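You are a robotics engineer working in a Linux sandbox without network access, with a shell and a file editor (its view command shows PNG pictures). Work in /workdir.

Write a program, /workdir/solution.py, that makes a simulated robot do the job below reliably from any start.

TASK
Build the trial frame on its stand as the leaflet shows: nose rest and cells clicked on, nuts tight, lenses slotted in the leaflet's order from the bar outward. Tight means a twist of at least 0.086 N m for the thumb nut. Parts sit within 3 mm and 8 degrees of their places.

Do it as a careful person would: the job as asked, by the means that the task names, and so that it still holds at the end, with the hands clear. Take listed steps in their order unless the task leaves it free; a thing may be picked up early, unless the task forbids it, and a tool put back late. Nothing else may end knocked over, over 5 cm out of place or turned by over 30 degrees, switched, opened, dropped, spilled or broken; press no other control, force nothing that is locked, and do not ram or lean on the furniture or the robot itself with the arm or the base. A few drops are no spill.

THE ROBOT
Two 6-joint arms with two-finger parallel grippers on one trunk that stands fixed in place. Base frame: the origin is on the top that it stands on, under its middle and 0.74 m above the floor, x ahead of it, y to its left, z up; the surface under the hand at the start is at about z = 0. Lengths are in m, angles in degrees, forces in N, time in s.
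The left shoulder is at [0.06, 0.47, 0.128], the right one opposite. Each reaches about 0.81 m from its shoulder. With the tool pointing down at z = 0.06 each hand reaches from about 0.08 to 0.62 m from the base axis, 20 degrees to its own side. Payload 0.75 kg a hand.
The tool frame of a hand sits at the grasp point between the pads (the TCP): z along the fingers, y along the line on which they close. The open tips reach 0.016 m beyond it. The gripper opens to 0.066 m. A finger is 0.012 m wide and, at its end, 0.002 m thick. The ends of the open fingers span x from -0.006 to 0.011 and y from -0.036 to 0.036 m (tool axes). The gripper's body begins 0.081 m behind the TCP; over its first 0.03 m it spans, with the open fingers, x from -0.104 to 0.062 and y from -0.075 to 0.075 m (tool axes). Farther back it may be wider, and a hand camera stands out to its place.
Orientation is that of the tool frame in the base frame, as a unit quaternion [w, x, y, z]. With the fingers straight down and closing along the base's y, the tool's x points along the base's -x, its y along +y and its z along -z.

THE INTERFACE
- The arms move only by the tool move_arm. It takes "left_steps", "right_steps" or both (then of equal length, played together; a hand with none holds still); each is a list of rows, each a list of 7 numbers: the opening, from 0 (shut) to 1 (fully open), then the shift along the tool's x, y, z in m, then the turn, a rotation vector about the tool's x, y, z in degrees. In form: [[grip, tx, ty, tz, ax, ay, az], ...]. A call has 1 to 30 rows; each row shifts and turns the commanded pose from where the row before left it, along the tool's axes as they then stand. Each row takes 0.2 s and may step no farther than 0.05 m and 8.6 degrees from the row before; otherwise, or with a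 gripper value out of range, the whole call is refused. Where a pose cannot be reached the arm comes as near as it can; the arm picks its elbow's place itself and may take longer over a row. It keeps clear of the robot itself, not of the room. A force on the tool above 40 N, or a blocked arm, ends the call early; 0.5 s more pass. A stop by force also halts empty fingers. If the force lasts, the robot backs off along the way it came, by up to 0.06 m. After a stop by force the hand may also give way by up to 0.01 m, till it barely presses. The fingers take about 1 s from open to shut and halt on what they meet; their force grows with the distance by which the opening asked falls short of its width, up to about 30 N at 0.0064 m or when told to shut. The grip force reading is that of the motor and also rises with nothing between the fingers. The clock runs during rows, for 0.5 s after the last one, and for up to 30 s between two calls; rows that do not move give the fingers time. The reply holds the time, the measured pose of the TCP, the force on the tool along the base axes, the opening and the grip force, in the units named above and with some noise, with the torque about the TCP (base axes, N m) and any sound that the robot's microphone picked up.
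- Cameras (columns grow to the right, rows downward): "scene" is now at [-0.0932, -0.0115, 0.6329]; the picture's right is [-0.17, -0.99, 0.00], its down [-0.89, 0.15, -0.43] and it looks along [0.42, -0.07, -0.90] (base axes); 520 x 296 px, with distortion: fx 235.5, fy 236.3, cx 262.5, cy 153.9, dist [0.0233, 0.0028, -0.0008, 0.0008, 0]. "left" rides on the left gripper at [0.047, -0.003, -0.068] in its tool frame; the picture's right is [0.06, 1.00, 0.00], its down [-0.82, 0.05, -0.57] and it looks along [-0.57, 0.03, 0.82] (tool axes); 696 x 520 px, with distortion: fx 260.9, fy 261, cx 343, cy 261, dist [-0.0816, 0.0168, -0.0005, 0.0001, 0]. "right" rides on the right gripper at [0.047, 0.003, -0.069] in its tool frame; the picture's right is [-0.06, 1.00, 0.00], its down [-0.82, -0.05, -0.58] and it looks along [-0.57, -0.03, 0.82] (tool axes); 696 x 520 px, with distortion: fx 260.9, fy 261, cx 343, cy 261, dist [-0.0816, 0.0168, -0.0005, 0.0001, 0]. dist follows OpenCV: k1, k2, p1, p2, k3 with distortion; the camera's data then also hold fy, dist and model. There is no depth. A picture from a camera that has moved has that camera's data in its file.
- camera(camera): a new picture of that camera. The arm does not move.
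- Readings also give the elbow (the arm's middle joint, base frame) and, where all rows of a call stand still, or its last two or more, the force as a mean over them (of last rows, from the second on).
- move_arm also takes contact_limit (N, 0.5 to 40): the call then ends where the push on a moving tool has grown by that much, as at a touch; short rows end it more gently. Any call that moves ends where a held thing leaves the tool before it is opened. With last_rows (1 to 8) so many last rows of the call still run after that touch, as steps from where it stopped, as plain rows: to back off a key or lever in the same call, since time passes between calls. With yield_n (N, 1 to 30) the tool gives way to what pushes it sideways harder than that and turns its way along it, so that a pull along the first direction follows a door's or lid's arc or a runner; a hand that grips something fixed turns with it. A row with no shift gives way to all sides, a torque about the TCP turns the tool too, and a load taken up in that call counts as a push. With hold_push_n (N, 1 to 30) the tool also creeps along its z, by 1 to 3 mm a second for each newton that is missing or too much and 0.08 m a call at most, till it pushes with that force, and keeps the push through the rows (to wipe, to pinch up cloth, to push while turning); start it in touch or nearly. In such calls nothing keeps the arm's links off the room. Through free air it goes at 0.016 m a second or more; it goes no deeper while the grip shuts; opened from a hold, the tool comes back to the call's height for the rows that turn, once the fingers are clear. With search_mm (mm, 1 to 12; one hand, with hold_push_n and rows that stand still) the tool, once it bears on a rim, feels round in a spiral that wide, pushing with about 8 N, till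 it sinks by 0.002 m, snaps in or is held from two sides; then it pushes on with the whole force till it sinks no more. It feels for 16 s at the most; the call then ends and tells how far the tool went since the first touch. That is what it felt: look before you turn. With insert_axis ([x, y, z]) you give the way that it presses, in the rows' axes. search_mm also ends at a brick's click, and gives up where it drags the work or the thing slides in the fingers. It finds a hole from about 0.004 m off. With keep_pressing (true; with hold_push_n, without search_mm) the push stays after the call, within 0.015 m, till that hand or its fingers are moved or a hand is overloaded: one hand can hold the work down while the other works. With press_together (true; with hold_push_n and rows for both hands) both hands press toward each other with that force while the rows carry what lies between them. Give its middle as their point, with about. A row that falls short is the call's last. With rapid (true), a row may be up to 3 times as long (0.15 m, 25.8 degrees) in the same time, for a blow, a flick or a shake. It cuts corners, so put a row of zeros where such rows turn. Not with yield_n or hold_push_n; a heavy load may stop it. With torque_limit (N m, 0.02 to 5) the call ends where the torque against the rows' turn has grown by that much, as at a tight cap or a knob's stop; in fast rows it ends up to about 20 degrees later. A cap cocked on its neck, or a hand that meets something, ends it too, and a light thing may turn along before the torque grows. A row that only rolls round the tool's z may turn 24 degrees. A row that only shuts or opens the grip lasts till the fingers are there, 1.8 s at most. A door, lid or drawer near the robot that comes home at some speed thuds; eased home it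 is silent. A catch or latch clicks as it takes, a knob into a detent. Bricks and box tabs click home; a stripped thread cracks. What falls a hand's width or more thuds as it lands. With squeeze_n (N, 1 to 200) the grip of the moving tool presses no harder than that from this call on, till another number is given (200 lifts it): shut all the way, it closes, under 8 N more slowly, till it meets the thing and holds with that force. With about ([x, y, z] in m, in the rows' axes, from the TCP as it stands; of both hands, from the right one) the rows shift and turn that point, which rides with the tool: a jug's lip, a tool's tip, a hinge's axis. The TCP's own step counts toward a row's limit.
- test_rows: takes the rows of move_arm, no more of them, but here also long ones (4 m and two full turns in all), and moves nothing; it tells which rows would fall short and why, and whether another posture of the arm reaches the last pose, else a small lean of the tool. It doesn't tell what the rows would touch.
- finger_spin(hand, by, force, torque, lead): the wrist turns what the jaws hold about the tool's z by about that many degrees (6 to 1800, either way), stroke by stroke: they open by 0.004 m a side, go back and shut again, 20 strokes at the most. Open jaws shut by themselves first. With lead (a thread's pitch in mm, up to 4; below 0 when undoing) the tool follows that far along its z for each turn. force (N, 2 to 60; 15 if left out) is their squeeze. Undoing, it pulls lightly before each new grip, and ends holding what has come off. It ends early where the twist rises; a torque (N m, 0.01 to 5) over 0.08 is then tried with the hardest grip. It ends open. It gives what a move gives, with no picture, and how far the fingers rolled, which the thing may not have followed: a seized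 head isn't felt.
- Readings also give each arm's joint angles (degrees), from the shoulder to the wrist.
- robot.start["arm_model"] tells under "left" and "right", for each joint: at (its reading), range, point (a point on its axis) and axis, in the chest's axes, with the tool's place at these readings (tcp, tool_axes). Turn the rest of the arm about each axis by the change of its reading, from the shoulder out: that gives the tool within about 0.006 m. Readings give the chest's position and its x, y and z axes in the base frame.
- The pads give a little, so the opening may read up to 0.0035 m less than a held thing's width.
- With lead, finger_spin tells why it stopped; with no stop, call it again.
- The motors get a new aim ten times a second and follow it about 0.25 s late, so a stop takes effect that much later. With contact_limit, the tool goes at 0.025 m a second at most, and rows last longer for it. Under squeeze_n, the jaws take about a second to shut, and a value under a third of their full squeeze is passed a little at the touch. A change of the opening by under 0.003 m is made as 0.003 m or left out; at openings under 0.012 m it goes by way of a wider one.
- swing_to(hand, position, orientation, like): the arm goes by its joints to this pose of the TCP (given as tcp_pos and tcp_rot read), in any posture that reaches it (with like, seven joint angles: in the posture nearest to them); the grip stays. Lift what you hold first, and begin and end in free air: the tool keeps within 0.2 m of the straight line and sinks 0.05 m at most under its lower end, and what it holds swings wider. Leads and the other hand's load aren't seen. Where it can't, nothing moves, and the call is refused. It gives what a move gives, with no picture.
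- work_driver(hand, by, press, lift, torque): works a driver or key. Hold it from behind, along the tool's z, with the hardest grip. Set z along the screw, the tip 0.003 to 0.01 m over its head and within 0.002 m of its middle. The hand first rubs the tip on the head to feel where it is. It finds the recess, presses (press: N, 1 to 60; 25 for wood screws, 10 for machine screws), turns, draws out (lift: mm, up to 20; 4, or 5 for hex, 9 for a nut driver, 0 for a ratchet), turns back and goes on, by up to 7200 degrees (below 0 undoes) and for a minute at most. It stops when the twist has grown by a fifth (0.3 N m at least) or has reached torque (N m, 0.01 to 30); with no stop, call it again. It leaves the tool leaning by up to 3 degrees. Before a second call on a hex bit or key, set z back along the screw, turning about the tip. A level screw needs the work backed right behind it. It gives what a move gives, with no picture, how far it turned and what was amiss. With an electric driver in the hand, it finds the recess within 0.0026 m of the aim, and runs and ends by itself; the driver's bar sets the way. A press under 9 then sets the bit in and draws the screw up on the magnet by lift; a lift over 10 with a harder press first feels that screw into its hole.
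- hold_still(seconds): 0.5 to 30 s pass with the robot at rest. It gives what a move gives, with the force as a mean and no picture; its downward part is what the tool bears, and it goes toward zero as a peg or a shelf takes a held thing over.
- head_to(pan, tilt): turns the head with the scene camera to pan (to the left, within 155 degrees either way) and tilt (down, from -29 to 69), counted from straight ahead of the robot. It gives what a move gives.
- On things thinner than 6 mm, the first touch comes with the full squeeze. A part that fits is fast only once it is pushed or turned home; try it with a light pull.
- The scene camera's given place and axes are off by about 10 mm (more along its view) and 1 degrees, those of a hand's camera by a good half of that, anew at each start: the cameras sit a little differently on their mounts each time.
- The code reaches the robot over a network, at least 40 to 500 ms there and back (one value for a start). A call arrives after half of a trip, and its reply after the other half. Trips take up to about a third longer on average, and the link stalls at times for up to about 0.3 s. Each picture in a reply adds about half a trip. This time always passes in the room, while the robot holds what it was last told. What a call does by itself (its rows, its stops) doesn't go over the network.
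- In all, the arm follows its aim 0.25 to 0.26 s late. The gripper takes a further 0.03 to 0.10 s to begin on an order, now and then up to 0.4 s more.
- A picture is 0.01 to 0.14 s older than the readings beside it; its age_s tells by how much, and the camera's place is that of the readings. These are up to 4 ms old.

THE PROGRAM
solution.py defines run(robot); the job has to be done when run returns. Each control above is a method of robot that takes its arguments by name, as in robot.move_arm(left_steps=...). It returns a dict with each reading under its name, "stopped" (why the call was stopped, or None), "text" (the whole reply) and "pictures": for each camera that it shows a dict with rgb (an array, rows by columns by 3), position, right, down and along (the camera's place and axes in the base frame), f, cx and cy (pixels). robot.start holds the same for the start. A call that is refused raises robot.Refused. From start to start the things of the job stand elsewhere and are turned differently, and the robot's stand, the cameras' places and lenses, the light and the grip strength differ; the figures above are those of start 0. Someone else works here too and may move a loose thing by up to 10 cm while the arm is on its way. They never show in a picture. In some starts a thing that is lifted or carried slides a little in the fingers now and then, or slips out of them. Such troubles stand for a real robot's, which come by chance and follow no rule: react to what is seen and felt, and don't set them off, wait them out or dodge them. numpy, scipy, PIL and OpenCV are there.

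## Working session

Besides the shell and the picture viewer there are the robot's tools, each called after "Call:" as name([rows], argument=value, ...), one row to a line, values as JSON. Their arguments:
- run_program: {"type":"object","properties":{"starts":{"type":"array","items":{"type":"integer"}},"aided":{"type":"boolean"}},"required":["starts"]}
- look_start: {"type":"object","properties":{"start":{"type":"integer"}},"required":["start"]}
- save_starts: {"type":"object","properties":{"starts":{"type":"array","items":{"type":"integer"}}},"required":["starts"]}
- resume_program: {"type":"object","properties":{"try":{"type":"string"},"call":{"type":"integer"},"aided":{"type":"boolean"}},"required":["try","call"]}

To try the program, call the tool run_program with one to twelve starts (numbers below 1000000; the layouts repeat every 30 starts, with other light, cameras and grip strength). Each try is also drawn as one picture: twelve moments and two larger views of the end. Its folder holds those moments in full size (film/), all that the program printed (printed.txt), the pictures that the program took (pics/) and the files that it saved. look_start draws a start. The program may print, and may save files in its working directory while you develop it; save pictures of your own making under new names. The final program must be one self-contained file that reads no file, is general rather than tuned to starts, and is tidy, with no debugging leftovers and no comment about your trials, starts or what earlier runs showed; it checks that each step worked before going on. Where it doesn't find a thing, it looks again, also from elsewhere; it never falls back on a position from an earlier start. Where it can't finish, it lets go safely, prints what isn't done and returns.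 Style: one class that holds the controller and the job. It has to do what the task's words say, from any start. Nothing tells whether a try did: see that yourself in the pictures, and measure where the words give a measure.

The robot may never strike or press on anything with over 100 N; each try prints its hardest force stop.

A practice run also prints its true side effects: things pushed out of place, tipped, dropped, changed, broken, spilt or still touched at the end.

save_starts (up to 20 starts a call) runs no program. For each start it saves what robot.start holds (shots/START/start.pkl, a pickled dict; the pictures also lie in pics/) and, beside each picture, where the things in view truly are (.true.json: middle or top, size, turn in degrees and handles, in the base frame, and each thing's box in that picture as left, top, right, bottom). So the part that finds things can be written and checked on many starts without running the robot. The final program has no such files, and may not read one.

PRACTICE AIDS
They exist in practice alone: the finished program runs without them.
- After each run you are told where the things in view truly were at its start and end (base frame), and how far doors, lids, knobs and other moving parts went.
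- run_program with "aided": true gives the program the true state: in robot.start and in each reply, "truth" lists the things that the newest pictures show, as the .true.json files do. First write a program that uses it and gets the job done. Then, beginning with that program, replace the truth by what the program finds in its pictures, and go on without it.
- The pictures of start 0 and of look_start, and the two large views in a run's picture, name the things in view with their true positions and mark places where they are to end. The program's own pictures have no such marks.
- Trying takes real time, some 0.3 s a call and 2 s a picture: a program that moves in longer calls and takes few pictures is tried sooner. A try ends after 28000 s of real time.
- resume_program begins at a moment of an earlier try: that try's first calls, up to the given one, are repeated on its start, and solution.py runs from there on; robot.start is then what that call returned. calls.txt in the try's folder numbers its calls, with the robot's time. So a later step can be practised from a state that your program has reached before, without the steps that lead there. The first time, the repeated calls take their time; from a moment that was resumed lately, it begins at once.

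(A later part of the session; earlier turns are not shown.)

```bash
cd /workdir && cat src/l_job.py && cat my/q82.py && cat x_exp.py x_log.py && cat lg.sh final.sh build.sh
```

```text
    # -- The job ---------------------------------------------------------------------------------

    def add_parts(self):
        """The parts in the leaflet's order, each with the thing that it goes on and its pose there."""
        sides = (-1, 'left'), (1, 'right')
        bar = self.add_thing('bar', 'bar', self.stand, pose((0, -30, 76)))
        self.add_thing('nose rest', 'nose rest', bar, pose())
        cells = {side: self.add_thing(word + ' cell', 'cell', bar, pose((32 * side, 0, 0))) for side, word in sides}
        arms = {side: self.add_thing(word + ' side arm', 'side arm', bar, pose((70 * side, 0, 0)))
                for side, word in sides}
        for side, word in sides:
            arms[side].nut = self.add_thing(word + ' nut', 'nut', bar, pose((70 * side, 0, 3)))
        for slot, side in itertools.product(range(3), cells):
            name = LENS_ORDER[side][slot] + ' lens'
            self.add_thing(name, name, cells[side], pose((0, SLOTS[slot], -36.3)))
        return self.things[len(self.plates):]

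    def recover(self):
        """After a setback: let go of what is not held properly, and get the hands up and free."""
        for arm in self.arms:
            if arm.load and arm.opening < arm.bite - min(3, arm.bite / 2):
                self.lose(arm.load)
            if arm.load is None and 66 * arm.grip < arm.opening - 0.5:
                self.set_grip(arm, arm.opening + 8)
            path = self.rise(arm, arm.q)
            if len(path) > 1:
                self.move(arm, path, 12, learn=False)

    def attempt(self, step, *arguments):
        """Do a step, and after a setback get the hands free again; tells whether the step went through."""
        self.heard = ''
        try:
            step(*arguments)
        except Setback as setback:
            self.trouble = str(setback)
            self.note('SETBACK', setback)
            self.recover()
            return False
        return True

    def review_load(self, arm):
        """Have another look at a part that did not show in the hand, against the bare bench."""
        thing = arm.load
        thing.reviews += 1
        self.over_bare_spot(arm)
        thing.examined = thing.reviews < 4 and thing in self.look(arm).seen
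        if not thing.examined:
            self.set_aside(arm)

    def make_way(self, thing):
        """There is no way to a part's place: put it down anew, look again, or take a loose neighbour away."""
        def apart(part):
            hull = carry(inv(self.place_of(part)) @ self.place_of(thing), thing.shape.hull)
            return -depth_in(part.shape, hull, 40).max()

        thing.examined, thing.impasses = False, thing.impasses + 1
        if thing.state == 'held':
            self.set_aside(thing.parent)
        elif thing.impasses > 1:
            loose = [part for part in self.parts if part is not thing and part.state == 'loose' and part.kind != 'lens']
            for part in sorted((part for part in loose if apart(part) < 40), key=apart):
                if not part.examined:
                    self.examine(part)
                if part.state == 'loose' and (ways := self.ways_to_pick(part)):
                    min(ways.values(), key=lambda way: way[0])[1]()
                    break

    def advance(self, thing):
        """Do the next thing that a part needs."""
        holder = next((arm for arm in self.arms if arm.load and arm.load is not thing), None)
        if not all(plate.examined for plate in self.plates):
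            self.survey()
        elif holder and (thing.examined or thing.state != 'placed'):
            self.set_aside(holder)
        elif thing.state == 'unseen':
            self.find(thing)
        elif thing.state == 'held' and not thing.examined:
            self.review_load(thing.parent)
        elif not thing.examined:
            self.examine(thing)
        elif thing.state != 'placed':
            (self.plan(thing) or functools.partial(self.make_way, thing))()
        elif thing.kind == 'nut' and thing.run > 30:
            self.spin(thing, min(thing.run, 1100), NUT_WIDTH - 2.5)
        elif thing.kind == 'nut':
            self.tighten(thing)
        elif thing.kind == 'bar' and thing.pushes < 5:
            self.reseat(thing)
        elif self.captive(thing, self.place_of(thing)):
            self.right_side_arm(thing)
        elif thing.kind == 'lens' or thing.pushes > (5 if self.seated(thing) else 1):
            self.lay(thing, self.place_of(thing))
        else:
            self.push_home(thing)

    def undone(self):
        return [part for part in self.parts if not (part.done and part.examined)]

    def work(self):
        """Go on with the first part that is not done; tells whether all got done within a fair number of steps."""
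        while self.undone():
            thing = self.undone()[0]
            thing.steps += 1
            if thing.steps + 3 * thing.impasses > MOST_STEPS:
                return False
            self.attempt(self.advance, thing)
        return True

    def check_frame(self):
        """Look over the finished frame from several sides; a part that does not show in its seat is to be examined."""
        views = self.look_around(carry(self.place_of(self.stand), (0, -25, 60)), 170, 3)
        for part in self.parts:
            fit = views and self.seat_fit(views, part)
            part.examined = bool(fit) and merit(fit) > FAINT and self.seated(part, fit.place)
            part.roll = rotvec(inv(self.goal_of(part)) @ fit.place)[1] if part.examined else ASKEW
            self.note('final', part.name, part.examined, float(merit(fit)), fit.count, *self.misfit(part, fit.place), float(rotvec(inv(self.goal_of(part)) @ fit.place)[1]))

    def askew(self, least=ASKEW):
        return [part for part in self.parts if part.kind == 'lens' and abs(part.roll) >= least]

    def finish(self):
        """Stand the lenses' tabs upright and check the frame, till all is well or that has been tried four times."""
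        for _ in range(4):
            for lens in self.askew(OVER):
                self.attempt(self.raise_tab, lens) or self.attempt(self.raise_tab, lens)
            for cell, slots in itertools.product(self.parts[2:4], ((0, 1), (1, 2))):
                if any(lens.base is cell for lens in self.askew()):
                    self.attempt(self.straighten, cell, slots) or self.attempt(self.straighten, cell, slots)
            self.attempt(self.check_frame)
            if not self.undone() and not self.askew() or not self.work():
                return

    def build(self):
        """The whole job. Whatever comes of it, the hands end empty and clear, and what is not done is told."""
        if any(self.attempt(self.get_bearings) for _ in range(3)) and self.work():
            self.finish()
        for arm in self.arms:
            for _ in range(2):
                if arm.load:
                    self.attempt(self.set_aside, arm)
        for arm in self.arms:
            self.attempt(self.park, arm)
        if self.undone():
            print('Not done:', ', '.join(part.name for part in self.undone()) + '. Last trouble:', self.trouble)
import sys; sys.path.insert(0,'/workdir')
from dev import *
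FrameBuilder.note=lambda s,*a:None
run,s=int(sys.argv[1]),int(sys.argv[2]); ims=[]
for e in entries(run,s):
    if not int(sys.argv[3])<=e['shot']<=int(sys.argv[4]) or not e['file']: continue
    B,arm=restore(e)
    for x in B.things: x.shape=SHAPES[x.model]
    t=B.parts[0]
    if arm.load is not t: continue
    v=B.snap(arm,pic(e)); was=inv(B.place_of(arm))@B.place_of(B.stand); B.track_plates(v)
    S=[x for x in e['truth'] if x['name']=='trial frame stand']; C=[x for x in e['truth'] if x['name']=='bridge bar']
    if not S or not C: continue
    S=turn_z(S[0]['yaw'],np.array(S[0]['centre'])*(1000,1000,0))
    def err(place,st=None): return carry(inv(B.place_of(B.stand) if st is None else st)@place,t.shape.middle)-carry(inv(S),np.array(C[0]['centre'])*1000)
    f=B.fit(v,t,spread=(3,0.3,3,1,3,1)); g=B.fit(v,B.stand,spread=(3,3,2,0.7,0.7,1)); e0=err(B.place_of(t)); e1=err(f.place); e2=err(f.place,g.place); B.track(v,t)
    print(e['shot'],e['where'][-2],'before',e0,'after',err(B.place_of(t)),'free bar',e1,round(merit(f),2),'both free',e2,'local',twist(t.local)[:3],'tilt est',rotvec(inv(B.place_of(B.stand))@B.place_of(t)),C[0]['tilt'])
    ims.append(draw(pic(e)['rgb'],v,[(B.stand.shape,B.place_of(B.stand),B.sight(v,B.stand,B.place_of(B.stand))[1]),(t.shape,B.place_of(t))],2,flip=False)[:800,350:1250])
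tile(ims[:2],out='/workdir/my/a.png',width=1900)
LIMIT,SKIP=260,0


import pickle,os,io,time,traceback,re
np.set_printoptions(precision=1,suppress=True,linewidth=190)
class _P(pickle.Pickler):
    def persistent_id(s,o):
        for k,v in SHAPES.items():
            if o is v: return k
        if isinstance(o,SimpleNamespace) and (hasattr(o,'slope_x') or hasattr(o,'planes')): return 'none'
    def reducer_override(s,o):
        return (SimpleNamespace,(),o.__dict__) if isinstance(o,Node) else NotImplemented
class _U(pickle.Unpickler):
    def persistent_load(s,k): return SHAPES.get(k)
    def find_class(s,m,n): return Node if n in('Node','SimpleNamespace') else super().find_class(m,n)
_SKIP=('robot','logf','shot','now','truth','txt','ncall','depth')
def _dump(B):
    f=io.BytesIO(); _P(f).dump({k:v for k,v in B.__dict__.items() if k not in _SKIP and not callable(v)}); return f.getvalue()
def _s(x):
    if isinstance(x,Node): return x.name if hasattr(x,'name') else f'grasp{carry(x.tool,BITE)}z{x.tool[:3,2]}y{x.tool[:3,1]}'
    if isinstance(x,np.ndarray): return str(twist(x) if x.shape==(4,4) else x)
    if isinstance(x,float): return f'{x:.2f}'
    if isinstance(x,(list,tuple)): return '['+','.join(map(_s,x))+']'
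    return '' if callable(x) or isinstance(x,SimpleNamespace) else str(x)
class Logged(FrameBuilder):
    def __init__(s,robot,state=None):
        s.logf=open('log.pkl','wb'); s.txt=open('log.txt','w'); s.shot=s.now=s.ncall=s.depth=0; s.truth=robot.start.get('truth')
        if state is None: super().__init__(robot)
        else: s.trouble=''; s.__dict__.update(_U(io.BytesIO(state)).load()); s.robot=robot; [t.__dict__.setdefault('nut',s.parts[k+2] if k in(4,5) else None) for k,t in enumerate(s.parts)]; [t.__dict__.setdefault(k,0) for t in s.things for k in 'run pushes reviews impasses fitted roll'.split()]; s.take_readings(robot.start)
    def note(s,*a): s.txt.write(f'{s.now:6.0f} c{s.ncall} '+' '*s.depth+' '.join(map(_s,a))+'\n'); s.txt.flush()
    def take_readings(s,reply):
        s.now=reply['time']; return super().take_readings(reply)
    def call(s,control,**kw):
        s.ncall+=1; r=super().call(control,**kw)
        extra=[l for l in r.get('text','').split('\n') if l.strip() and not re.match(r'(time|left_|right_|chest|head pan|stops so far|(left|right) joints allow)',l)]
        if extra or r['stopped']: s.note('  >',control,r['stopped'],' | '.join(extra)[:500])
        return r
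    def snap(s,arm,picture=None):
        given=picture is not None
        if not given:
            s.ncall+=1; r=s.robot.camera(camera=arm.name); picture=r['pictures'][arm.name]; s.truth=r.get('truth')
        p={k:v for k,v in picture.items() if k!='rgb'}
        p['png']=cv2.imencode('.png',np.uint8(picture['rgb']))[1] if given else None
        s.shot+=not given
        cov=s.cov; s.cov=np.float32(cov); state=_dump(s); s.cov=cov
        pickle.dump(dict(state=state,picture=p,arm=arm.name,truth=s.truth,time=s.now,shot=s.shot,where=[f.name for f in traceback.extract_stack()[-9:-1] if f.name not in('w','look')]),s.logf); s.logf.flush()
        s.merits=[]
        return super().snap(arm,picture)
    def fit(s,view,thing,*a,**k):
        f=super().fit(view,thing,*a,**k); s.merits.append((thing,f)); return f
    def look(s,arm,*things):
        was={t:inv(s.place_of(arm))@s.place_of(t) for t in s.things if t.state!='unseen'}
        v=super().look(arm,*things); out=[]
        for t in dict.fromkeys(t for t,f in s.merits):
            F=[f for u,f in s.merits if u is t]; d=''
            if t in was and t in v.seen: g=gap(inv(s.place_of(arm))@s.place_of(t)@pose(t.shape.middle),was[t]@pose(t.shape.middle)); d=f' d{np.linalg.norm(g[:3]):.1f}/{np.linalg.norm(g[3:]):.1f}'
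            out.append(('' if t in v.seen else '!')+t.name+' '+','.join(f'{merit(f)*100:.0f}' for f in F[:2])+(f'+{len(F)-2}' if len(F)>2 else '')+f' n{F[0].count}'+d)
        s.merits=[]; s.note(f'#{s.shot}',arm.name[0].upper(),'; '.join(out)); return v
    def aside(s,*a):
        r=super().aside(*a); s.note('aside',np.linalg.norm(r,axis=1)); return r
    def plan(s,thing):
        t=time.process_time()
        r=super().plan(thing); s.note('PLAN',thing.name,f'{time.process_time()-t:.1f}s'); return r
    def best_fit(s,views,thing,places,spread):
        f=super().best_fit(views,thing,places,spread)
        if f and (len(places)>1 or merit(f)>0.3): s.note('best',thing.name,len(places),float(merit(f)),carry(f.place,thing.shape.middle),'up',f.place[2,:3])
        return f
    def take_hold(s,arm,*a):
        try: super().take_hold(arm,*a)
        finally: s.note('opening',float(arm.opening))
    def advance(s,thing):
        os.makedirs('states',exist_ok=True); open(f'states/{s.ncall}.pkl','wb').write(_dump(s))
        if s.now>LIMIT: raise TimeoutError
        try: super().advance(thing)
        except Setback as e:
            if SKIP and ('no way' in str(e) or thing.steps>=SKIP) and thing.kind!='bar':
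                s.note('SKIPPED',thing.name,e); s.recover()
                for a in s.arms:
                    if a.load: s.set_aside(a)
                for t in s.parts:
                    if t is thing or t.base is thing or (thing.kind=='side arm' and t.name==thing.name.replace('side arm','nut')): t.done=t.examined=True
            else: raise
def _wrap(name):
    def w(s,*a,**k):
        s.note(name.upper(),*a); s.depth+=1
        try: return getattr(FrameBuilder,name)(s,*a,**k)
        finally: s.depth-=1
    setattr(Logged,name,w)
for _n in 'pick insert hand_over lay_down examine find search recover park lose tighten spin raise_tab straighten make_way reseat swing_back push_home check_frame survey set_aside review_load'.split():
    if hasattr(FrameBuilder,_n): _wrap(_n)
LIMIT,SKIP=1e9,0
def run(robot):
    state=open(RESUME,'rb').read() if 'RESUME' in globals() else None
    B=Logged(robot,state)
    try:
        if 'experiment' in globals(): experiment(B)
        elif state is None: B.build()
        else: B.get_bearings=lambda:0; B.build()
    except Exception: B.note(traceback.format_exc()[-600:])
    B.note('END')
#!/bin/bash
# lg.sh run start [from call] [to call]: compact log
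sed -E 's/(left|right) joints allow a turn[^|]*\|? ?//; s/(lens|parts) board [0-9,+]+ n[0-9]+ d[0-9]\.[0-9]\/0\.[0-9];? ?//g; s/ +/ /g' runs/$(printf %03d $1)_start$2/log.txt | grep -vE '> move_arm None *$' | awk -v a=${3:-0} -v b=${4:-99999} '{c=substr($2,2)+0} ($2!~/^c[0-9]/)||(c>=a&&c<=b)' | cut -d' ' -f3- | cut -c1-${W:-260}
#!/bin/bash
# the final program: the sources without the dev notes
cd /workdir; cat src/[a-z]_*.py | grep -v '^ *self\.note(' > solution.py; python -c "import ast;ast.parse(open('solution.py').read())"; wc -l solution.py; grep -n 'note' solution.py
true
#!/bin/bash
# build.sh [extra dev files]: concatenates the sources into solution.py
cd /workdir; cat src/[a-z]_*.py "$@" > solution.py; python -c "import ast;ast.parse(open('solution.py').read())"; wc -l solution.py
```

```bash
cd /workdir && ./lg.sh 45 325 0 400 | head -120; cd my; python q82.py 45 325 1 32
```

```text
c0 SURVEY
c3 #1 R stand 38,64+2 n531; parts board 52,50+22 n456; lens board 49,38+6 n678
c6 #2 L parts board 66,66 n461 d1.7/1.4; stand 61,62 n634 d5.3/1.6; lens board 68,69 n318 d11.1/1.5
c8 #3 L stand 57,57 n214 d3.0/0.5
c8 SEARCH [nose rest,left cell,right cell,left side arm,right side arm,left nut,right nut] [322.1 153.5] 180
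c10 #4 L stand 64,64 n597 d2.1/0.3; 
c12 #5 L stand 58,59 n293 d1.0/0.3
c14 #6 L stand 68,69 n584 d3.2/0.2; 
c14 best left cell 1 0.50 [322.1 96.8 42.6] up [-0. 0. 1.]
c14 best right cell 1 0.50 [322.1 96.8 42.6] up [-0. 0. 1.]
c14 best left side arm 1 0.57 [320.3 194.3 34.3] up [-0. -0. 1.]
c14 best left side arm 1 0.60 [320.4 232.3 34. ] up [-0. -0. 1.]
c14 best right side arm 1 0.57 [320.3 194.3 34.3] up [-0. -0. 1.]
c14 best right side arm 1 0.60 [320.4 232.3 34. ] up [-0. -0. 1.]
c14 best nose rest 24 0.49 [274.4 89.7 15.6] up [ 1. 0. -0.1]
c14 best right cell 24 0.65 [406.4 141.4 28.8] up [-0. 1. 0.]
c14 best left nut 23 0.65 [223.7 193.4 14.4] up [-0. -0. 1.]
c14 best left nut 60 0.66 [223.5 193.5 14.4] up [0. 0. 1.]
c14 best right nut 23 0.54 [226.8 144.1 16.7] up [ 0. -0. -1.]
c14 best right nut 60 0.69 [226.6 144.2 14. ] up [ 0. -0. 1.]
c14 SEARCH [bar,red lens,black lens,yellow lens,blue lens,green lens,white lens] [ 326.3 -330.7] 150
c16 #7 R 
c18 #8 R 
c20 #9 R stand 65,65 n275 d1.0/0.2; !parts board 58 n69
c20 best bar 1 0.64 [ 389.8 -342.4 31.8] up [ 0. -0. 1.]
c20 best red lens 1 0.60 [ 322.1 -324. 37.8] up [0.1 0. 1. ]
c20 best black lens 1 0.62 [ 278. -250.1 37.9] up [0.1 0. 1. ]
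c20 best yellow lens 1 0.47 [ 249.4 -370.7 38.1] up [ 0.1 -0. 1. ]
c20 best blue lens 1 0.59 [ 336.4 -263.8 38. ] up [ 0.1 -0. 1. ]
c20 best green lens 1 0.52 [ 263.7 -310.2 38.1] up [ 0.1 -0. 1. ]
c20 best white lens 1 0.55 [ 307.8 -384.7 37.9] up [ 0.1 -0. 1. ]
c20 PLAN bar 1.5s
c20 PICK right bar grasp[ 0. 0. -4.]z[ 0. 0. -1.]y[0. 1. 0.] [0. 0. 0. 0. 0. 0.] 33.80
c22 #10 R bar 77 n322 d0.7/0.5
c24 #11 R bar 72 n394 d0.2/0.3
c29 aside [1.1]
c30 lower 0.28 1.46 [-4.7 -1.6 0.3] [-1.4 -0.5 0. ]
c31 lower -1.19 0.47 [3.4 1.3 0.2] [-0.5 -0.5 0. ]
c32 lower -1.99 -1.34 [1.4 0.6 1.9] [0.1 0.1 0. ]
c34 opening 8.70
c36 #12 R bar 74 n369 d0.3/0.5
c36 PLAN bar 0.0s
c36 INSERT right bar [0. 0. 0. 0. 0. 0.] 23.80
c38 #13 R stand 73,73 n407 d0.5/0.1; bar 68,67 n368 d0.1/0.3
c40 #14 R stand 72,72 n404 d2.0/0.4; bar 67,61 n368 d0.0/0.1
c46 #15 R stand 66,66 n422 d1.0/0.3; bar 64,60 n367 d0.0/0.0
c46 aside [2. 2.]
c53 #16 R stand 71,71 n399 d0.5/0.2; bar 64,59 n367 d0.0/0.1
c53 aside [0.4 0.5]
c54 lower 9.05 9.64 [0.1 0.5 2.5] [-0. 0. 0.]
c55 lower 6.05 6.62 [-0.1 -0.8 3. ] [-0.4 -0.2 0. ]
c56 lower 3.05 4.25 [ 2. 0.9 10.8] [-0.3 -0.1 0. ]
c57 lower 0.05 4.25 [-0.8 -1.6 12.6] [-0.3 -0.2 0. ]
c57 SETBACK the bar does not go in
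c57 RECOVER
c58 PLAN bar 0.0s
c58 INSERT right bar [0. 0. 0. 0. 0. 0.] 23.80
c60 #17 R stand 72,73 n401 d1.9/0.5; bar 65,65 n369 d0.1/0.2
c62 #18 R stand 75,75 n385 d1.8/0.5; bar 64,64 n368 d0.0/0.1
c68 #19 R stand 69,69 n429 d0.8/0.2; bar 64,55 n368 d0.0/0.1
c68 aside [0.6 0.7]
c69 lower 9.17 9.59 [-0.2 1.3 2. ] [0.3 0.1 0. ]
c70 lower 6.17 5.89 [-0.4 1. 2.3] [0.3 0.1 0. ]
c71 lower 3.17 4.65 [ 0.1 -0.7 3.6] [-0. 0.4 0. ]
c72 lower 0.17 4.02 [ 1.5 -0.6 12.6] [-0.2 0.3 0. ]
c72 SETBACK the bar does not go in
c72 RECOVER
c73 PLAN bar 0.0s
c73 INSERT right bar [0. 0. 0. 0. 0. 0.] 23.80
c75 #20 R stand 73,71 n345 d2.0/0.4; bar 67,67 n368 d0.1/0.6
c77 #21 R stand 73,73 n360 d0.2/0.0; bar 66,67 n368 d0.0/0.1
c83 #22 R stand 69,69 n397 d2.4/0.9; bar 65,61 n368 d0.0/0.1
c83 aside [0.6 0.3]
c84 lower 10.86 10.30 [3.5 6.5 0. ] [-0.6 0.4 0. ]
c85 lower 7.86 8.52 [ 0.7 -1.6 6. ] [-0.3 0.3 0. ]
c86 lower 4.86 6.80 [ 0.9 -1.9 12.2] [-0.6 0.3 0. ]
c87 lower 1.86 6.79 [ 0.1 -2.5 15. ] [-0.5 0.2 0. ]
c87 SETBACK the bar does not go in
c87 RECOVER
c88 PLAN bar 0.0s
c88 INSERT right bar [0. 0. 0. 0. 0. 0.] 23.80
c90 #23 R stand 69,70 n364 d1.7/0.6; bar 70 n371 d0.2/1.9
c92 #24 R stand 65,65 n421 d0.3/0.0; bar 68,67 n375 d0.0/0.1
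c98 #25 R stand 69,68 n425 d2.3/0.6; bar 63,56 n374 d0.0/0.1
c98 aside [0.4 0.1]
c99 lower 11.00 11.15 [3.1 6.3 0.5] [ 1.1 -0.1 0. ]
c100 lower 8.00 10.60 [ 0. -0.9 4.6] [ 0.8 -0.3 0. ]
c101 lower 5.00 5.08 [-0.8 -0.1 2.1] [-1.4 0.4 0. ]
c102 lower 2.00 3.76 [ 0.1 -1.7 10.6] [-1.3 0.5 0. ]
c103 lower -1.00 3.75 [ 0.5 -2.4 17.5] [-1.3 0.3 0. ]
c103 SETBACK the bar does not go in
c103 RECOVER
c104 PLAN bar 0.0s
c104 INSERT right bar [0. 0. 0. 0. 0. 0.] 23.80
c106 #26 R stand 69,69 n371 d1.7/0.4; bar 70,70 n369 d0.1/0.7
c108 #27 R stand 69,68 n378 d0.1/0.0; bar 67,66 n369 d0.0/0.0
c114 #28 R stand 71,72 n405 d2.4/0.6; bar 64,59 n369 d0.0/0.0
c114 aside [0.3 0.3]
c115 lower 11.14 12.69 [ 2.5 5.9 -0.3] [-1. -1. 0.]
c116 lower 8.14 10.73 [2. 2.7 6.7] [-0.9 -0.9 0. ]
c117 lower 5.14 10.62 [ 1.8 0.2 16.8] [-0.8 -0.9 0. ]
c117 SETBACK the bar does not go in
c117 RECOVER
c118 PLAN bar 0.0s
c118 INSERT right bar [0. 0. 0. 0. 0. 0.] 23.80
c120 #29 R stand 73,73 n365 d1.9/0.5; bar 68,68 n367 d0.1/0.7
c122 #30 R stand 75,75 n383 d1.8/0.6; bar 66,65 n367 d0.0/0.0
c128 #31 R stand 70,70 n410 d1.2/0.1; bar 63,60 n367 d0.0/0.1
c128 aside [0.2 0.5]
c129 lower 9.69 9.74 [0. 0.2 2. ] [ 0. -0.3 0. ]
c130 lower 6.69 7.21 [0.5 0.8 2.2] [-0.4 -0.4 0. ]
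c131 lower 3.69 4.34 [ 1.7 1.1 12.3] [-0.5 -0.5 0. ]
c132 lower 0.69 4.43 [-0.4 -1.2 13.8] [-0.5 -0.6 0. ]
c132 SETBACK the bar does not go in
c132 RECOVER
c133 PLAN bar 0.0s
c133 INSERT right bar [0. 0. 0. 0. 0. 0.] 23.80
c135 #32 R stand 73,73 n372 d2.1/0.4; bar 66,66 n367 d0.1/0.5
c137 #33 R stand 70,69 n351 d0.3/0.0; bar 66,66 n366 d0.0/0.1
c143 #34 R stand 71,71 n397 d2.5/0.7; bar 64,60 n366 d0.0/0.1
12 pick before [-1.33 -1.73  0.65] after [-1.35 -1.52  0.44] free bar [-1.35 -1.51  0.43] 0.74 both free [-1.35 -1.51  0.43] local [3.38 0.02 6.55] tilt est [ -2.3    2.11 -81.67] 2
13 see_seat before [0.09 0.41 1.82] after [0.04 0.4  1.96] free bar [0.03 0.4  1.98] 0.68 both free [-0.12  0.4   1.99] local [3.42 0.01 6.41] tilt est [-0.24  0.12  0.02] 1
14 approach before [-0.54 -0.08  2.97] after [-0.54 -0.09  2.95] free bar [-0.54 -0.1   2.93] 0.67 both free [-0.71  0.1   1.49] local [3.42 0.01 6.42] tilt est [-0.48  0.15  0.1 ] 1
15 approach before [-0.2   0.72  4.64] after [-0.2   0.71  4.62] free bar [-0.2   0.69  4.58] 0.63 both free [-0.22  0.72  1.96] local [3.42 0.   6.45] tilt est [-0.18  0.02 -0.02] 1
16 approach before [-0.53  0.5   4.56] after [-0.53  0.48  4.54] free bar [-0.52  0.39  4.49] 0.65 both free [-0.53  0.36  1.45] local [ 3.41 -0.01  6.47] tilt est [-0.16 -0.03  0.06] 1
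17 see_seat before [0.21 0.17 1.44] after [0.27 0.18 1.49] free bar [0.28 0.2  1.49] 0.65 both free [0.27 0.11 1.31] local [3.35 0.   6.43] tilt est [0.8  0.18 0.19] 1
18 approach before [-0.41  0.01  3.9 ] after [-0.4   0.02  3.89] free bar [-0.41  0.04  3.9 ] 0.64 both free [-0.59  0.04  2.05] local [3.35 0.01 6.44] tilt est [-0.55  0.28  0.22] 0
19 approach before [-0.84 -0.2   4.54] after [-0.84 -0.21  4.54] free bar [-0.86 -0.26  4.53] 0.64 both free [-0.91 -0.24  1.95] local [ 3.35 -0.    6.44] tilt est [-0.22  0.11 -0.09] 1
20 see_seat before [-0.51  0.13  1.26] after [-0.46  0.14  1.3 ] free bar [-0.45  0.17  1.27] 0.67 both free [-0.47  0.05  1.05] local [3.3  0.02 6.4 ] tilt est [0.35 0.26 0.29] 1
21 approach before [-0.49 -0.09  1.82] after [-0.49 -0.08  1.79] free bar [-0.49 -0.08  1.78] 0.66 both free [-0.69 -0.18  1.68] local [3.3  0.02 6.42] tilt est [0.15 0.02 0.19] 1
22 approach before [-0.54  0.41  4.3 ] after [-0.53  0.39  4.3 ] free bar [-0.53  0.34  4.27] 0.65 both free [-0.49  0.48  1.21] local [3.3  0.01 6.43] tilt est [-0.86 -0.16  0.16] 1
23 see_seat before [ 0.35 -0.07  1.61] after [ 0.19 -0.06  1.66] free bar [ 0.15 -0.04  1.71] 0.7 both free [ 0.23 -0.47  1.47] local [3.48 0.03 6.37] tilt est [ 0.59 -1.61 -0.17] 2
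24 approach before [-0.9   0.44  1.79] after [-0.93  0.45  1.81] free bar [-0.96  0.47  1.87] 0.68 both free [-1.07  0.62  1.92] local [3.5  0.03 6.35] tilt est [ 0.12 -0.04 -0.22] 1
25 approach before [-0.61  0.31  4.22] after [-0.62  0.3   4.24] free bar [-0.65  0.22  4.21] 0.63 both free [-0.79  0.19  1.88] local [3.51 0.02 6.33] tilt est [-0.46 -0.03  0.1 ] 1
26 see_seat before [-0.66  0.07  2.13] after [-0.61  0.08  2.22] free bar [-0.6   0.11  2.22] 0.7 both free [-0.49 -0.16  2.02] local [3.46 0.04 6.24] tilt est [ 0.06  0.77 -0.12] 1
27 approach before [-0.85  0.59  1.54] after [-0.85  0.59  1.54] free bar [-0.84  0.58  1.54] 0.67 both free [-1.05  0.53  1.64] local [3.45 0.04 6.23] tilt est [-0.2   0.19  0.01] 1
28 approach before [-0.58 -0.33  4.22] after [-0.58 -0.34  4.2 ] free bar [-0.58 -0.39  4.15] 0.64 both free [-0.53 -0.36  1.59] local [3.45 0.03 6.25] tilt est [-0.5  -0.05 -0.03] 1
29 see_seat before [-0.62  0.52  2.02] after [-0.55  0.52  2.02] free bar [-0.52  0.51  2.03] 0.68 both free [-0.5   0.38  1.89] local [3.37 0.03 6.25] tilt est [ 0.45  0.91 -0.43] 2
30 approach before [-0.27 -0.03  3.29] after [-0.26 -0.03  3.31] free bar [-0.25 -0.05  3.34] 0.65 both free [-0.43 -0.05  1.51] local [3.36 0.03 6.23] tilt est [-0.64  0.23  0.17] 1
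31 approach before [-0.72  0.26  4.69] after [-0.72  0.25  4.69] free bar [-0.72  0.18  4.7 ] 0.64 both free [-0.76  0.25  1.68] local [3.36 0.01 6.23] tilt est [ 0.07 -0.03  0.28] 2
32 see_seat before [-0.42  0.42  1.34] after [-0.35  0.43  1.34] free bar [-0.33  0.45  1.33] 0.66 both free [-0.38  0.38  1.09] local [3.28 0.02 6.24] tilt est [0.28 0.42 0.09] 1
```

```bash
cd /workdir && cat src/i_find.py
```

```text
    # -- Finding the parts -----------------------------------------------------------------------

    def pivoted(self, view, thing):
        """The best fit of a held part that has pivoted about the pinch or rolled over between the fingers."""
        pinch, place = self.place_of(thing.parent) @ pose(BITE), self.place_of(thing)
        roll = 90 * thing.local[:3, :3] @ lengthwise(thing.shape)
        turns = [angle * EY for angle in range(-80, 81, 20) if angle] + [roll, -roll]
        return max((self.fit(view, thing, 20, pinch @ pose(turn=turn) @ inv(pinch) @ place, LEEWAY['held'])
                    for turn in turns), key=merit)

    def follow_slide(self, view, lens):
        """If a lens has slid in the fingers, the dark end of its tab shows farther down the gap between them."""
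        tool, slides = self.place_of(view.arm), np.arange(-8, 14.1, 0.5)
        corners = carry(lens.local, [(-6.7, 0, 40.6), (6.7, 0, 40.6)]) * (1, 0, 1)
        end = corners[pixels_of(view, carry(tool, corners))[:, 1].argmax()]
        strip = end + np.arange(-2, 2.1, 0.5)[:, None, None] * EY + slides[:, None] * EZ
        light = np.log(sample(view.grey, pixels_of(view, carry(tool, strip))).max(0) + 40)
        steps = np.convolve(light, np.sign(np.arange(-4, 5)) / 4, 'valid')
        slide = slides[4 + steps.argmax()] - 1
        if steps.max() > 0.45 and 1.5 < slide < 9 and abs(end[0] + 3) < 6 and end[2] < 14:
            lens.local = pose(slide * EZ) @ lens.local

    def track(self, view, thing):
        """Follow a part in a new view, where it was or near that; tells whether it shows."""
        spread, least, margin = LEEWAY[thing.state], PLAIN, 0.08
        if thing is view.arm.load and thing.kind == 'lens':
            self.follow_slide(view, thing)
            spread = LEEWAY['edge on']
        elif thing is view.arm.load and thing.kind == 'nut':
            # Between the fingers, a polished nut may mirror little but the dark hand.
            view.paints['brass'] = np.maximum(paint(view, 'brass'), 0.8 * ramp(view.grey, 70, 35))
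            least, margin = FAINT, 0.13
        near = self.fit(view, thing)
        far = self.fit(view, thing, 20, spread=spread) if merit(near) < 0.7 else near
        best = max(merit(near), merit(far))
        if spread is LEEWAY['held'] and best < 0.45 and thing.kind != 'nut':
            turned = self.pivoted(view, thing)
            if merit(turned) > max(0.42, best + 0.12) and turned.count > 1.5 * thing.shape.radius:
                self.shift_to(view, thing, turned, spread)
                return True
        if merit(near) > max(least, best - margin) and self.accept(view, thing, near, 25):
            return True
        if merit(far) < PLAIN + 0.05 or far.count < 1.5 * thing.shape.radius:
            return False
        self.loosen(thing, spread)
        self.accept(view, thing, far)
        if thing.done:
            # A part that was on its seat is still there, unless the view plainly says otherwise.
            goal = self.goal_of(thing)
            firmness = np.linalg.inv(self.doubt(thing, SEATS[thing.kind].play, goal))
            seated = SimpleNamespace(place=goal, information=firmness, pull=np.zeros(6))
            self.fuse(thing, thing.base, seated, np.zeros((6, 6)), 25)
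            view.pose = self.place_of(view.arm.camera)
        return True

    def look(self, arm, *things):
        """Take a picture and follow in it the plates, the hand's load and some parts; view.seen tells which show."""
        view = self.snap(arm)
        view.seen = self.track_plates(view)
        for thing in dict.fromkeys((arm.load, *things)):
            if thing in self.parts and thing.state != 'unseen' and self.track(view, thing):
                view.seen.append(thing)
        return view

    def look_at(self, target, distance, arms=None, **angles):
        """Look at a point with the handiest empty hand; gives None where none can."""
        target, options = np.array(target, float), []
        for arm in arms or [arm for arm in self.arms if arm.load is None]:
            found = self.viewpoint(arm, target, distance, **angles)
            if found:
                options.append((found[0] - 0.3 * SIDE[arm.name] * target[1], arm.name, arm, found[1]))
        if not options:
            return None
        arm, q = min(options)[2:]
        if arm.load is None:
            arm.grip = 1.0
        self.travel(arm, q)
        return self.look(arm)

    def look_around(self, target, distance, count):
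        """Views of a point from several sides."""
        views, anchors, headings = [], [], list(range(-180, 180, 30))
        while len(views) < count:
            view = self.look_at(target, distance, tilts=(24, 12, 36, 0), headings=headings)
            if view is None:
                break
            views.append(view)
            plate = next((thing for thing in view.seen if thing in self.plates), None)
            anchors.append((plate, inv(self.place_of(plate)) @ view.pose))
            tool = self.place_of(view.arm)
            headings = [h for h in headings if abs(wrap(h + 90 - yaw_of(tool[:, 1:]))) > 70]
        for view, (plate, local) in zip(views, anchors):
            view.pose = self.place_of(plate) @ local
        return views

    def lay(self, thing, place):
        """Take a part to lie loose at about a place, and to go along with the plate that it is on.

        A lens in its holder faces the way that the holder does; it can only have rolled.
        """
        middle = carry(place, thing.shape.middle)
        self.put(thing, next((plate for plate in self.plates if self.over(plate, middle)), None), place, 'loose')
        for home in self.homes_of(thing) if thing.kind == 'lens' else ():
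            (x, _, z), shift = (inv(home) @ place)[:3, 2:].T
            if np.linalg.norm(shift) < 5:
                rolled = turn_y(math.degrees(math.atan2(x, z)), np.clip(shift, -1.5, 1.5) * EX)
                self.put(thing, self.lens_board, home @ rolled, 'slotted')
        self.loosen(thing, LYING[thing.state])

    def lose(self, thing):
        """Note that a part is not where it was."""
        if thing.state != 'unseen':
            thing.last_seen = carry(self.place_of(thing), thing.shape.middle)
            self.put(thing, None, self.place_of(thing), 'unseen')
        thing.examined = thing.done = False
        for arm in self.arms:
            if arm.load is thing:
                arm.load = None

    def search(self, things, middle, half):
        """Look over a square of the bench for parts: first on their holders or seats, then lying loose."""
        views = self.look_around((*middle, 15), 1.6 * half, 3)
        if not views:
            return
        places = [(thing, home) for thing in things for home in self.homes_of(thing)]
        places += [(thing, self.goal_of(thing)) for thing in things if thing.fitted and thing.base.state != 'unseen']
        fits = [(thing, self.best_fit(views, thing, [place], (1.5, 1.5, 0.5, 2, 3, 2))) for thing, place in places]
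        for thing, fit in sorted((f for f in fits if f[1]), key=lambda f: -merit(f[1])):
            if thing.state == 'unseen' and merit(fit) > PLAIN + 0.05 and self.vacant(thing, fit.place, 3):
                self.take_place(thing, fit.place)
                thing.examined = not thing.fitted
        for thing in things:
            if thing.state == 'unseen':
                fit = self.lying_fit(views, thing, middle - half, middle + half)
                if fit and merit(fit) > PLAIN:
                    self.lay(thing, fit.place)

    def goal_of(self, thing):
        """The pose in the room at which a part belongs. A side arm lies level, however the bar rolls in its pockets."""
        goal = self.place_of(thing.base) @ thing.goal
        if thing.kind == 'side arm':
            return pose(carry(goal, 8 * EZ) - 8 * EZ, self.place_of(self.stand)[:3, :3])
        return goal

    def misfit(self, thing, place):
        """By how much a part at a place is off its seat: the shift where it meets the seat, and its turn."""
        seat = SEATS[thing.kind]
        key = pose(seat.keys.mean(0))
        off = inv(self.goal_of(thing) @ key) @ place @ key
        return off[:3, 3], np.linalg.norm(rotvec(off) * seat.heed)

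    def captive(self, thing, place):
        """Whether a part at a place is a side arm that a nut keeps on its stud."""
        return (thing.nut is not None and thing.nut.state == 'placed'
                and np.linalg.norm(gap(place, self.goal_of(thing))[:3]) < 4)

    def in_seat(self, thing, place):
        """Whether a part at a place is on its seat, if not yet quite down."""
        if thing.base.state == 'unseen':
            return False
        (shift, turn), seat = self.misfit(thing, place), SEATS[thing.kind]
        return turn < 10 and np.linalg.norm(shift[:2]) < seat.stray and -4 < shift[2] < seat.entry - 2

    def take_place(self, thing, place):
        """Take a part to be where it has been seen."""
        if self.in_seat(thing, place) or self.captive(thing, place):
            self.put(thing, thing.base, place, 'placed')
            self.loosen(thing, SEATS[thing.kind].play)
        else:
            self.lay(thing, place)
        thing.examined = True
        thing.done = thing.state == 'placed' and (thing.done if thing.kind in FASTENED else self.seated(thing))

    def refit(self, views, thing):
        """Correct from some views where a part on its seat is, and before that what it sits on."""
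        if thing.state == 'placed':
            self.refit(views, thing.base)
            fit = self.fit_in(views, thing, self.place_of(thing), SEATS[thing.kind].play)
            if merit(fit) > PLAIN:
                thing.local = inv(self.place_of(thing.parent)) @ fit.place

    def seat_fit(self, views, thing):
        """The best fit of a part on or about its seat. One that was seen to sit well has the benefit of the doubt."""
        self.refit(views, thing.base)
        place, goal, middle = self.place_of(thing), self.goal_of(thing), pose(thing.shape.middle)
        starts = [place @ pose(shift) for shift in itertools.product((0,), (0, -7, 7), (0, 7))]
        starts += [place @ middle @ pose(turn=angle * lengthwise(thing.shape)) @ inv(middle)
                   for angle in (-90, -45, 45, 90)]
        starts += [goal @ start for start in ASTRAY.get(thing.kind, ())]
        rolls, benefit = (range(-64, 65, 8), 0.2) if thing.kind == 'lens' else ((0,), 0.07)
        play = SEATS[thing.kind].play
        home = max((self.fit_in(views, thing, goal @ turn_y(roll), play) for roll in rolls), key=merit)
        best = max((self.fit_in(views, thing, start, LEEWAY['placed']) for start in starts), key=merit)
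        return home if merit(home) + benefit * (thing.done and self.seated(thing, home.place)) > merit(best) else best

    def lying_fit(self, views, thing, low, high, known=()):
        """The best fit of a loose part between two corners. If it is in doubt, each way to lie there is tried."""
        fit = self.likeliest(thing, [self.best_fit(views, thing, known, UNSURE),
                                     self.sweep_for(views, thing, low, high)])
        if fit and (thing.kind == 'nut' or FAINT < merit(fit) < 0.46):
            middle = carry(fit.place, thing.shape.middle)
            foot = *middle[:2], self.floor_under(middle)
            places = [turn_z(yaw, foot) @ rest for rest in self.rests_of(thing) for yaw in range(0, 360, 24)]
            fit = self.likeliest(thing, [fit, self.best_fit(views, thing, places, UNSURE)])
        return fit

    def examine(self, thing):
        """Look closely at a part from several sides and settle how it lies."""
        middle = carry(self.place_of(thing), thing.shape.middle)
        views = self.look_around(middle, 110 + 1.3 * thing.shape.radius, 3)
        if thing.state == 'placed':
            fit = views and self.seat_fit(views, thing)
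        else:
            fit = views and self.lying_fit(views, thing, middle[:2] - 30, middle[:2] + 30, [self.place_of(thing)])
        # The more has gone wrong with a part, the plainer it has to show.
        least = PLAIN + 0.05 * min(3, thing.impasses + len(thing.failed))
        if fit and merit(fit) > (FAINT if thing.done and self.in_seat(thing, fit.place) else least):
            self.take_place(thing, fit.place)
        else:
            self.lose(thing)
            thing.blanks.append(middle[:2])

    def find(self, thing):
        """Search for a part where it was last seen and then all over the bench."""
        spots = [(self.place_of(plate)[:2, 3], 170) for plate in self.plates]
        spots += [(np.array((x, y)), 150) for x in (150, 380) for y in (0, 240, -240)]
        near = self.homes_of(thing)[0][:2, 3] if thing.last_seen is None else thing.last_seen[:2]
        thing.blanks = []
        for middle, half in [(near, 130)] + sorted(spots, key=lambda spot: np.linalg.norm(spot[0] - near)):
            self.search([thing], middle, half)
            if thing.state != 'unseen' and not thing.examined:
                self.examine(thing)
            if thing.state != 'unseen':
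                return
        raise Setback(f'the {thing.name} is nowhere to be seen')

    def survey(self):
        """Look over the bench from high up till the stand and both boards have shown."""
        for x, y in (310, -200), (310, 200), (310, 0), (220, -260), (220, 260), (400, -100), (400, 100), (180, 0):
            if all(plate.examined for plate in self.plates) and all(arm.examined for arm in self.arms):
                return
            view = self.look_at((x, y, 0), 400, arms=[arm for arm in self.arms if not arm.examined], headings=(0,))
            if view:
                view.seen += self.find_plates(view, [p for p in self.plates if not p.examined and p not in view.seen])
                for node in view.seen + [view.arm] * bool(view.seen):
                    node.examined = True
        for plate in self.plates:
            if not plate.examined:
                raise Setback(f'the {plate.name} is nowhere to be seen')

    def get_bearings(self):
        """Calibrate the cameras, then find the stand, the boards, the leaflet and the parts."""
        for arm in self.arms:
            for attempt in range(3):
                if self.calibrate(arm, None if attempt else self.robot.start['pictures'][arm.name]).support > 0.4:
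                    break
                self.anchor(arm)
                self.set_grip(arm, 40 - 20 * attempt)
        self.survey()
        for arm in self.arms:
            side = SIDE[arm.name]
            view = self.look_at((540, 60 * side, 100), 400, arms=[arm], tilts=(50,), headings=(-20 * side,))
            leaflet = view and leaflet_pose(view)
            if leaflet is not None:
                self.leaflet = leaflet
                break
        for board, half in (self.parts_board, 180), (self.lens_board, 150):
            kept = [part for part in self.parts if HOMES[part.kind][0] == board.name]
            self.search(kept, self.place_of(board)[:2, 3], half)
```

```bash
cd /workdir && cat src/c_vision.py | sed -n 150,329p; grep -n "def fuse" -A32 src/f_control.py
```

```text
        weight[rows] *= 0.08 + 0.92 * np.where(line.rim[rows, None], inner, np.sqrt(inner * outer))
    offset = s[1:-1] + step * np.clip((left - right) / (2 * (left + right - 2 * mid) - 1e-6), -0.5, 0.5)
    best = np.argsort(-weight, 1)[:, :count]
    return np.take_along_axis(offset, best, 1), np.take_along_axis(weight, best, 1)


def borne_out(offset, weight, shift, blur):
    """For each edge point, how well an edge in the picture bears it out (0 to 1)."""
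    return (weight * np.exp(-0.5 * ((offset - shift[..., None]) / blur) ** 2)).max(-1)


def settle(offset, weight, jacobian, x, mean, stiffness, blurs):
    """Move x till the edge points lie on the edges found; gives x and the edges' information."""
    for blur in blurs:
        miss = offset - (jacobian @ x)[:, None]
        share = weight * np.exp(-0.5 * (miss / blur) ** 2)
        share /= (share.sum(1, keepdims=True) + 0.15) * max(1.2, blur) ** 2
        information = jacobian.T @ (jacobian * share.sum(1)[:, None])
        force = jacobian.T @ np.sum(share * miss, 1) - stiffness @ (x - mean)
        x = x + np.linalg.solve(information + stiffness, force)
    return x, information


def align(sights, shape, prior, cov, leeway=12):
    """Fit a shape to the edges in one or more views, near a pose in the room with a covariance.

    Each sight is a view with the other shapes that may hide it there. The leeway bounds the search,
    in pixels. Gives the pose, the edges' information and pull there, and the share of them that was seen.
    """
    stiffness, place, reach = np.linalg.inv(cov), prior, None
    for turn in range(7):
        lines = [outline(view, shape, inv(view.pose) @ place, others) for view, others in sights]
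        jacobian = np.vstack([line.jacobian for line in lines])
        if len(jacobian) < 12:
            return SimpleNamespace(place=prior, support=0.0, count=0, reach=0)
        if reach is None:
            doubt = np.linalg.inv(stiffness + jacobian.T @ jacobian * 2 / (len(jacobian) * leeway ** 2))
            widest = reach = np.clip(3 * np.sqrt(np.sum(jacobian @ doubt * jacobian, 1).mean()), 4, 45)
        found = [find_edges(view, line, reach) for (view, _), line in zip(sights, lines) if len(line.pixel)]
        offset, weight = (np.vstack(column) for column in zip(*found))
        mean, blurs = twist(inv(place) @ prior), np.geomspace(max(1.3, reach / 6), max(0.9, reach / 16), 6)
        starts = np.zeros((1, 6))
        if turn == 0 and reach > 5:
            starts = np.random.default_rng(0).normal(size=(int(40 * reach), 6)) @ np.linalg.cholesky(doubt).T
            starts[0] = 0
            few = slice(None, None, 1 + len(jacobian) // 120)
            scores = borne_out(offset[few], weight[few], starts @ jacobian[few].T, blurs[0]).sum(1)
            starts = starts[np.argsort(-scores)[:6]]
        fits = [settle(offset, weight, jacobian, x, mean, stiffness, blurs) for x in starts]
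        scores = [borne_out(offset, weight, jacobian @ x, blurs[-1]).sum()
                  - 0.5 * (x - mean) @ stiffness @ (x - mean) for x, _ in fits]
        x, information = fits[int(np.argmax(scores))]
        place = stepped(place, x)
        if reach <= 4 and np.abs(jacobian @ x).mean() < 0.5:
            break
        reach = max(4, reach / 3)
    seen = borne_out(offset, weight, jacobian @ x, 1.0)
    rim = np.concatenate([line.rim for line in lines])
    return SimpleNamespace(place=place, information=information, pull=stiffness @ (x - mean), lines=lines,
                           count=len(seen), seen=seen, reach=widest, prior=prior,
                           support=np.average(seen, weights=np.where(rim, 1, 0.4)))


def level_grid(xs, ys, z):
    return np.stack(np.broadcast_arrays(xs[None, :], ys[:, None], z), -1)


def peaks(score, count, apart):
    """Rows and columns of the highest spots of a map that lie some way apart."""
    top = score >= cv2.dilate(score, np.ones((2 * apart + 1,) * 2, np.uint8))
    rows, columns = np.nonzero(top & (score > 0))
    best = np.argsort(-score[rows, columns])[:count]
    return list(zip(rows[best], columns[best]))


def plate_spots(view, material, half, count):
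    """Poses at which a flat rectangle of a material may lie on the bench."""
    cell = 4.0
    xs, ys = np.arange(-20, 620, cell), np.arange(-520, 520, cell)
    pixels = pixels_of(view, level_grid(xs, ys, 8))
    clear = sample(view.clear, pixels)
    evidence = sample(paint(view, material), pixels) * clear
    near = np.arange(-42, 43) * cell
    yaws = np.arange(0, 90 if half[0] == half[1] else 180, 5)
    scores = []
    for yaw in yaws:
        out = (np.abs(level_grid(near, near, 0) @ rot((0, 0, yaw)))[..., :2] - half).max(-1)
        inside, around = np.float32(out < 0), np.float32((out > 2) & (out < 18))
        scores.append(cv2.filter2D(evidence - 0.35 * clear, -1, inside, borderType=cv2.BORDER_CONSTANT)
                      - 1.5 * cv2.filter2D(evidence, -1, around, borderType=cv2.BORDER_CONSTANT))
    score = np.max(scores, 0) * np.float32(cell ** 2 / (4 * half[0] * half[1])) - np.float32(0.12)
    return [pose((xs[c], ys[r], 0), (0, 0, yaws[np.argmax([s[r, c] for s in scores])]))
            for r, c in peaks(score, count, 25)]


def upright_support(fit):
    """The share of a plate's posts and holders that a fit bears out."""
    upright = np.concatenate([line.point[:, 2] > 12 for line in fit.lines])
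    return fit.seen[upright].sum() / (upright.sum() + 20)


def edge_maps(view, known):
    """How strong the edges of a view are in eight directions, apart from those along known outlines."""
    mask = np.zeros(view.grey.shape, np.uint8)
    for line in known:
        mask[tuple(line.pixel.round().astype(int).T[::-1])] = 1
    fresh = view.clear * (1 - 0.8 * cv2.dilate(mask, np.ones((3, 3))))
    xx, xy, yy = (np.sum(a * b, 2) / (view.grey + 50) ** 2 for a, b in (
        (view.slope_x, view.slope_x), (view.slope_x, view.slope_y), (view.slope_y, view.slope_y)))
    maps = []
    for k in range(8):
        c, s = math.cos(k * math.pi / 8), math.sin(k * math.pi / 8)
        contrast = np.maximum(5 * (c * c * xx + 2 * c * s * xy + s * s * yy) - 4 * (xx + yy), 0)
        maps.append(cv2.GaussianBlur(np.float32(contrast / (contrast + 0.06 ** 2) * fresh), (0, 0), 1.0))
    return maps


def top_outline(shape, rest, count):
    """Some of the level edges that a resting shape shows from above: points, inward directions, materials."""
    point, tangent, inward = carry(rest, shape.point), *(v @ rest[:3, :3].T for v in (shape.tangent, shape.inward))
    up1, up2 = shape.n1 @ rest[2, :3] > 0.05, shape.n2 @ rest[2, :3] > 0.05
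    k = np.flatnonzero((up1 ^ up2) & (np.abs(tangent[:, 2]) < 0.6))
    k = k[~hidden_by(shape, carry(inv(rest), 3000 * EZ), shape.point[k])]
    k = k[np.argsort(shape.rank[k] / shape.length[k])[:count]]
    across = unit(np.cross(tangent[k], EZ))
    return point[k], across * np.where(np.sum(across * inward[k], 1) < 0, -1, 1)[:, None], shape.material[k]


def sweep(views, edges, shape, rests, low, high, count):
    """The likeliest poses of a shape that lies on the bench or on a plate, between two corners."""
    cell, layer = 2.0, 4.0
    pad = int(shape.radius / cell) + 3
    xs, ys = (np.arange(a - pad * cell, b + pad * cell, cell) for a, b in zip(low, high))
    middle = np.r_[(low + high) / 2, 0]

    @functools.cache
    def seen_from(level):
        pixels = [pixels_of(view, level_grid(xs, ys, level * layer)) for view in views]
        return pixels, 255 / np.maximum(sum(sample(view.clear, p) for view, p in zip(views, pixels)), 1)

    @functools.cache
    def evidence(level, channel):
        (pixels, scale), total = seen_from(level), 0
        for view, maps, p in zip(views, edges, pixels):
            if isinstance(channel, str):
                total += sample(paint(view, channel) * view.clear, p)
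            else:
                dx, dy = np.diff(pixels_of(view, [middle, middle + rot((0, 0, 22.5 * channel)) @ EY]), axis=0)[0]
                total += sample(maps[round(math.atan2(dx, -dy) * 8 / math.pi) % 8], p)
        return np.uint16(total * scale)

    def mean_over(points, channels):
        total = np.zeros((len(ys) - 2 * pad, len(xs) - 2 * pad), np.uint16)
        for (x, y, level), channel in zip((points / (cell, cell, layer)).round().astype(int).tolist(), channels):
            total += evidence(level, channel)[pad + y:y - pad, pad + x:x - pad]
        return total * np.float32(1 / 255 / len(points))

    found = []
    for rest in rests:
        point, inward, material = top_outline(shape, rest, 70)
        for yaw, level in itertools.product(np.linspace(0, 360, int(1.3 * shape.radius), False), (0, PLATE_TOP)):
            turn = turn_z(yaw, (0, 0, level))
            at, towards = carry(turn, point), inward @ turn[:3, :3].T
            channels = np.round(np.arctan2(towards[:, 1], towards[:, 0]) * 8 / math.pi).astype(int) % 8
            score = (mean_over(at, channels.tolist())
                     * mean_over((at + 1.5 * towards)[::3], [MATERIALS[m] for m in material[::3]]))
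            found += [(score[r, c], pose((xs[c + pad], ys[r + pad], 0)) @ turn @ rest) for r, c in peaks(score, 3, 5)]
    best = []
    for _, place in sorted(found, key=lambda f: -f[0]):
        near = [b for b in best if np.linalg.norm(carry(b, shape.middle) - carry(place, shape.middle)) < 12]
        if len(near) < 6 and all(np.linalg.norm(gap(b, place)[3:]) > 25 for b in near):
            best.append(place)
        if len(best) == count:
            break
    return best


def merit(fit):
    """A fit's support, marked down where it rests on few edges."""
    return fit.support * fit.count / (fit.count + 15)
91:    def fuse(self, thing, camera, fit, floor, gate):
92-        """Update the filter with a fitted pose, unless that is too far from what the filter expects."""
93-        wanted = inv(self.place_of(camera)) @ fit.place
94-
95-        def miss():
96-            return twist(inv(self.place_of(thing)) @ self.place_of(camera) @ wanted)
97-
98-        jacobian = self.relative_motion(thing, camera)
99-        spread = self.cov @ jacobian.T
100-        prior = jacobian @ spread + 1e-6 * np.eye(6)
101-        blunt = np.linalg.inv(np.eye(6) + fit.information @ floor)
102-        information = blunt @ fit.information
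103-        gain = np.linalg.inv(np.eye(6) + information @ prior)
104-        shift = prior @ gain @ (information @ miss() + blunt @ fit.pull)
105-        left_over = miss() - shift
106-        fit.surprise = shift @ np.linalg.solve(prior, shift) + left_over @ information @ left_over
107-        if fit.surprise > gate:
108-            return False
109-        for _ in range(2):
110-            step = spread @ np.linalg.solve(prior, miss() - left_over)
111-            for arm in self.arms:
112-                arm.errors = arm.errors + step[arm.at]
113-            for node in [arm.camera for arm in self.arms] + self.things:
114-                if node.local is not None:
115-                    node.local = stepped(node.local, step[node.at])
116-        self.cov = self.cov - spread @ gain @ information @ spread.T
117-        self.cov = (self.cov + self.cov.T) / 2
118-        return True
119-
120-    def set_joints(self, arm, q):
121-        """Take new joint readings; the tool's own small error fades as the posture changes."""
122-        kept = math.exp(-np.linalg.norm(q - arm.q) / 60)
123-        tool = np.arange(arm.at.stop - 6, arm.at.stop)
```

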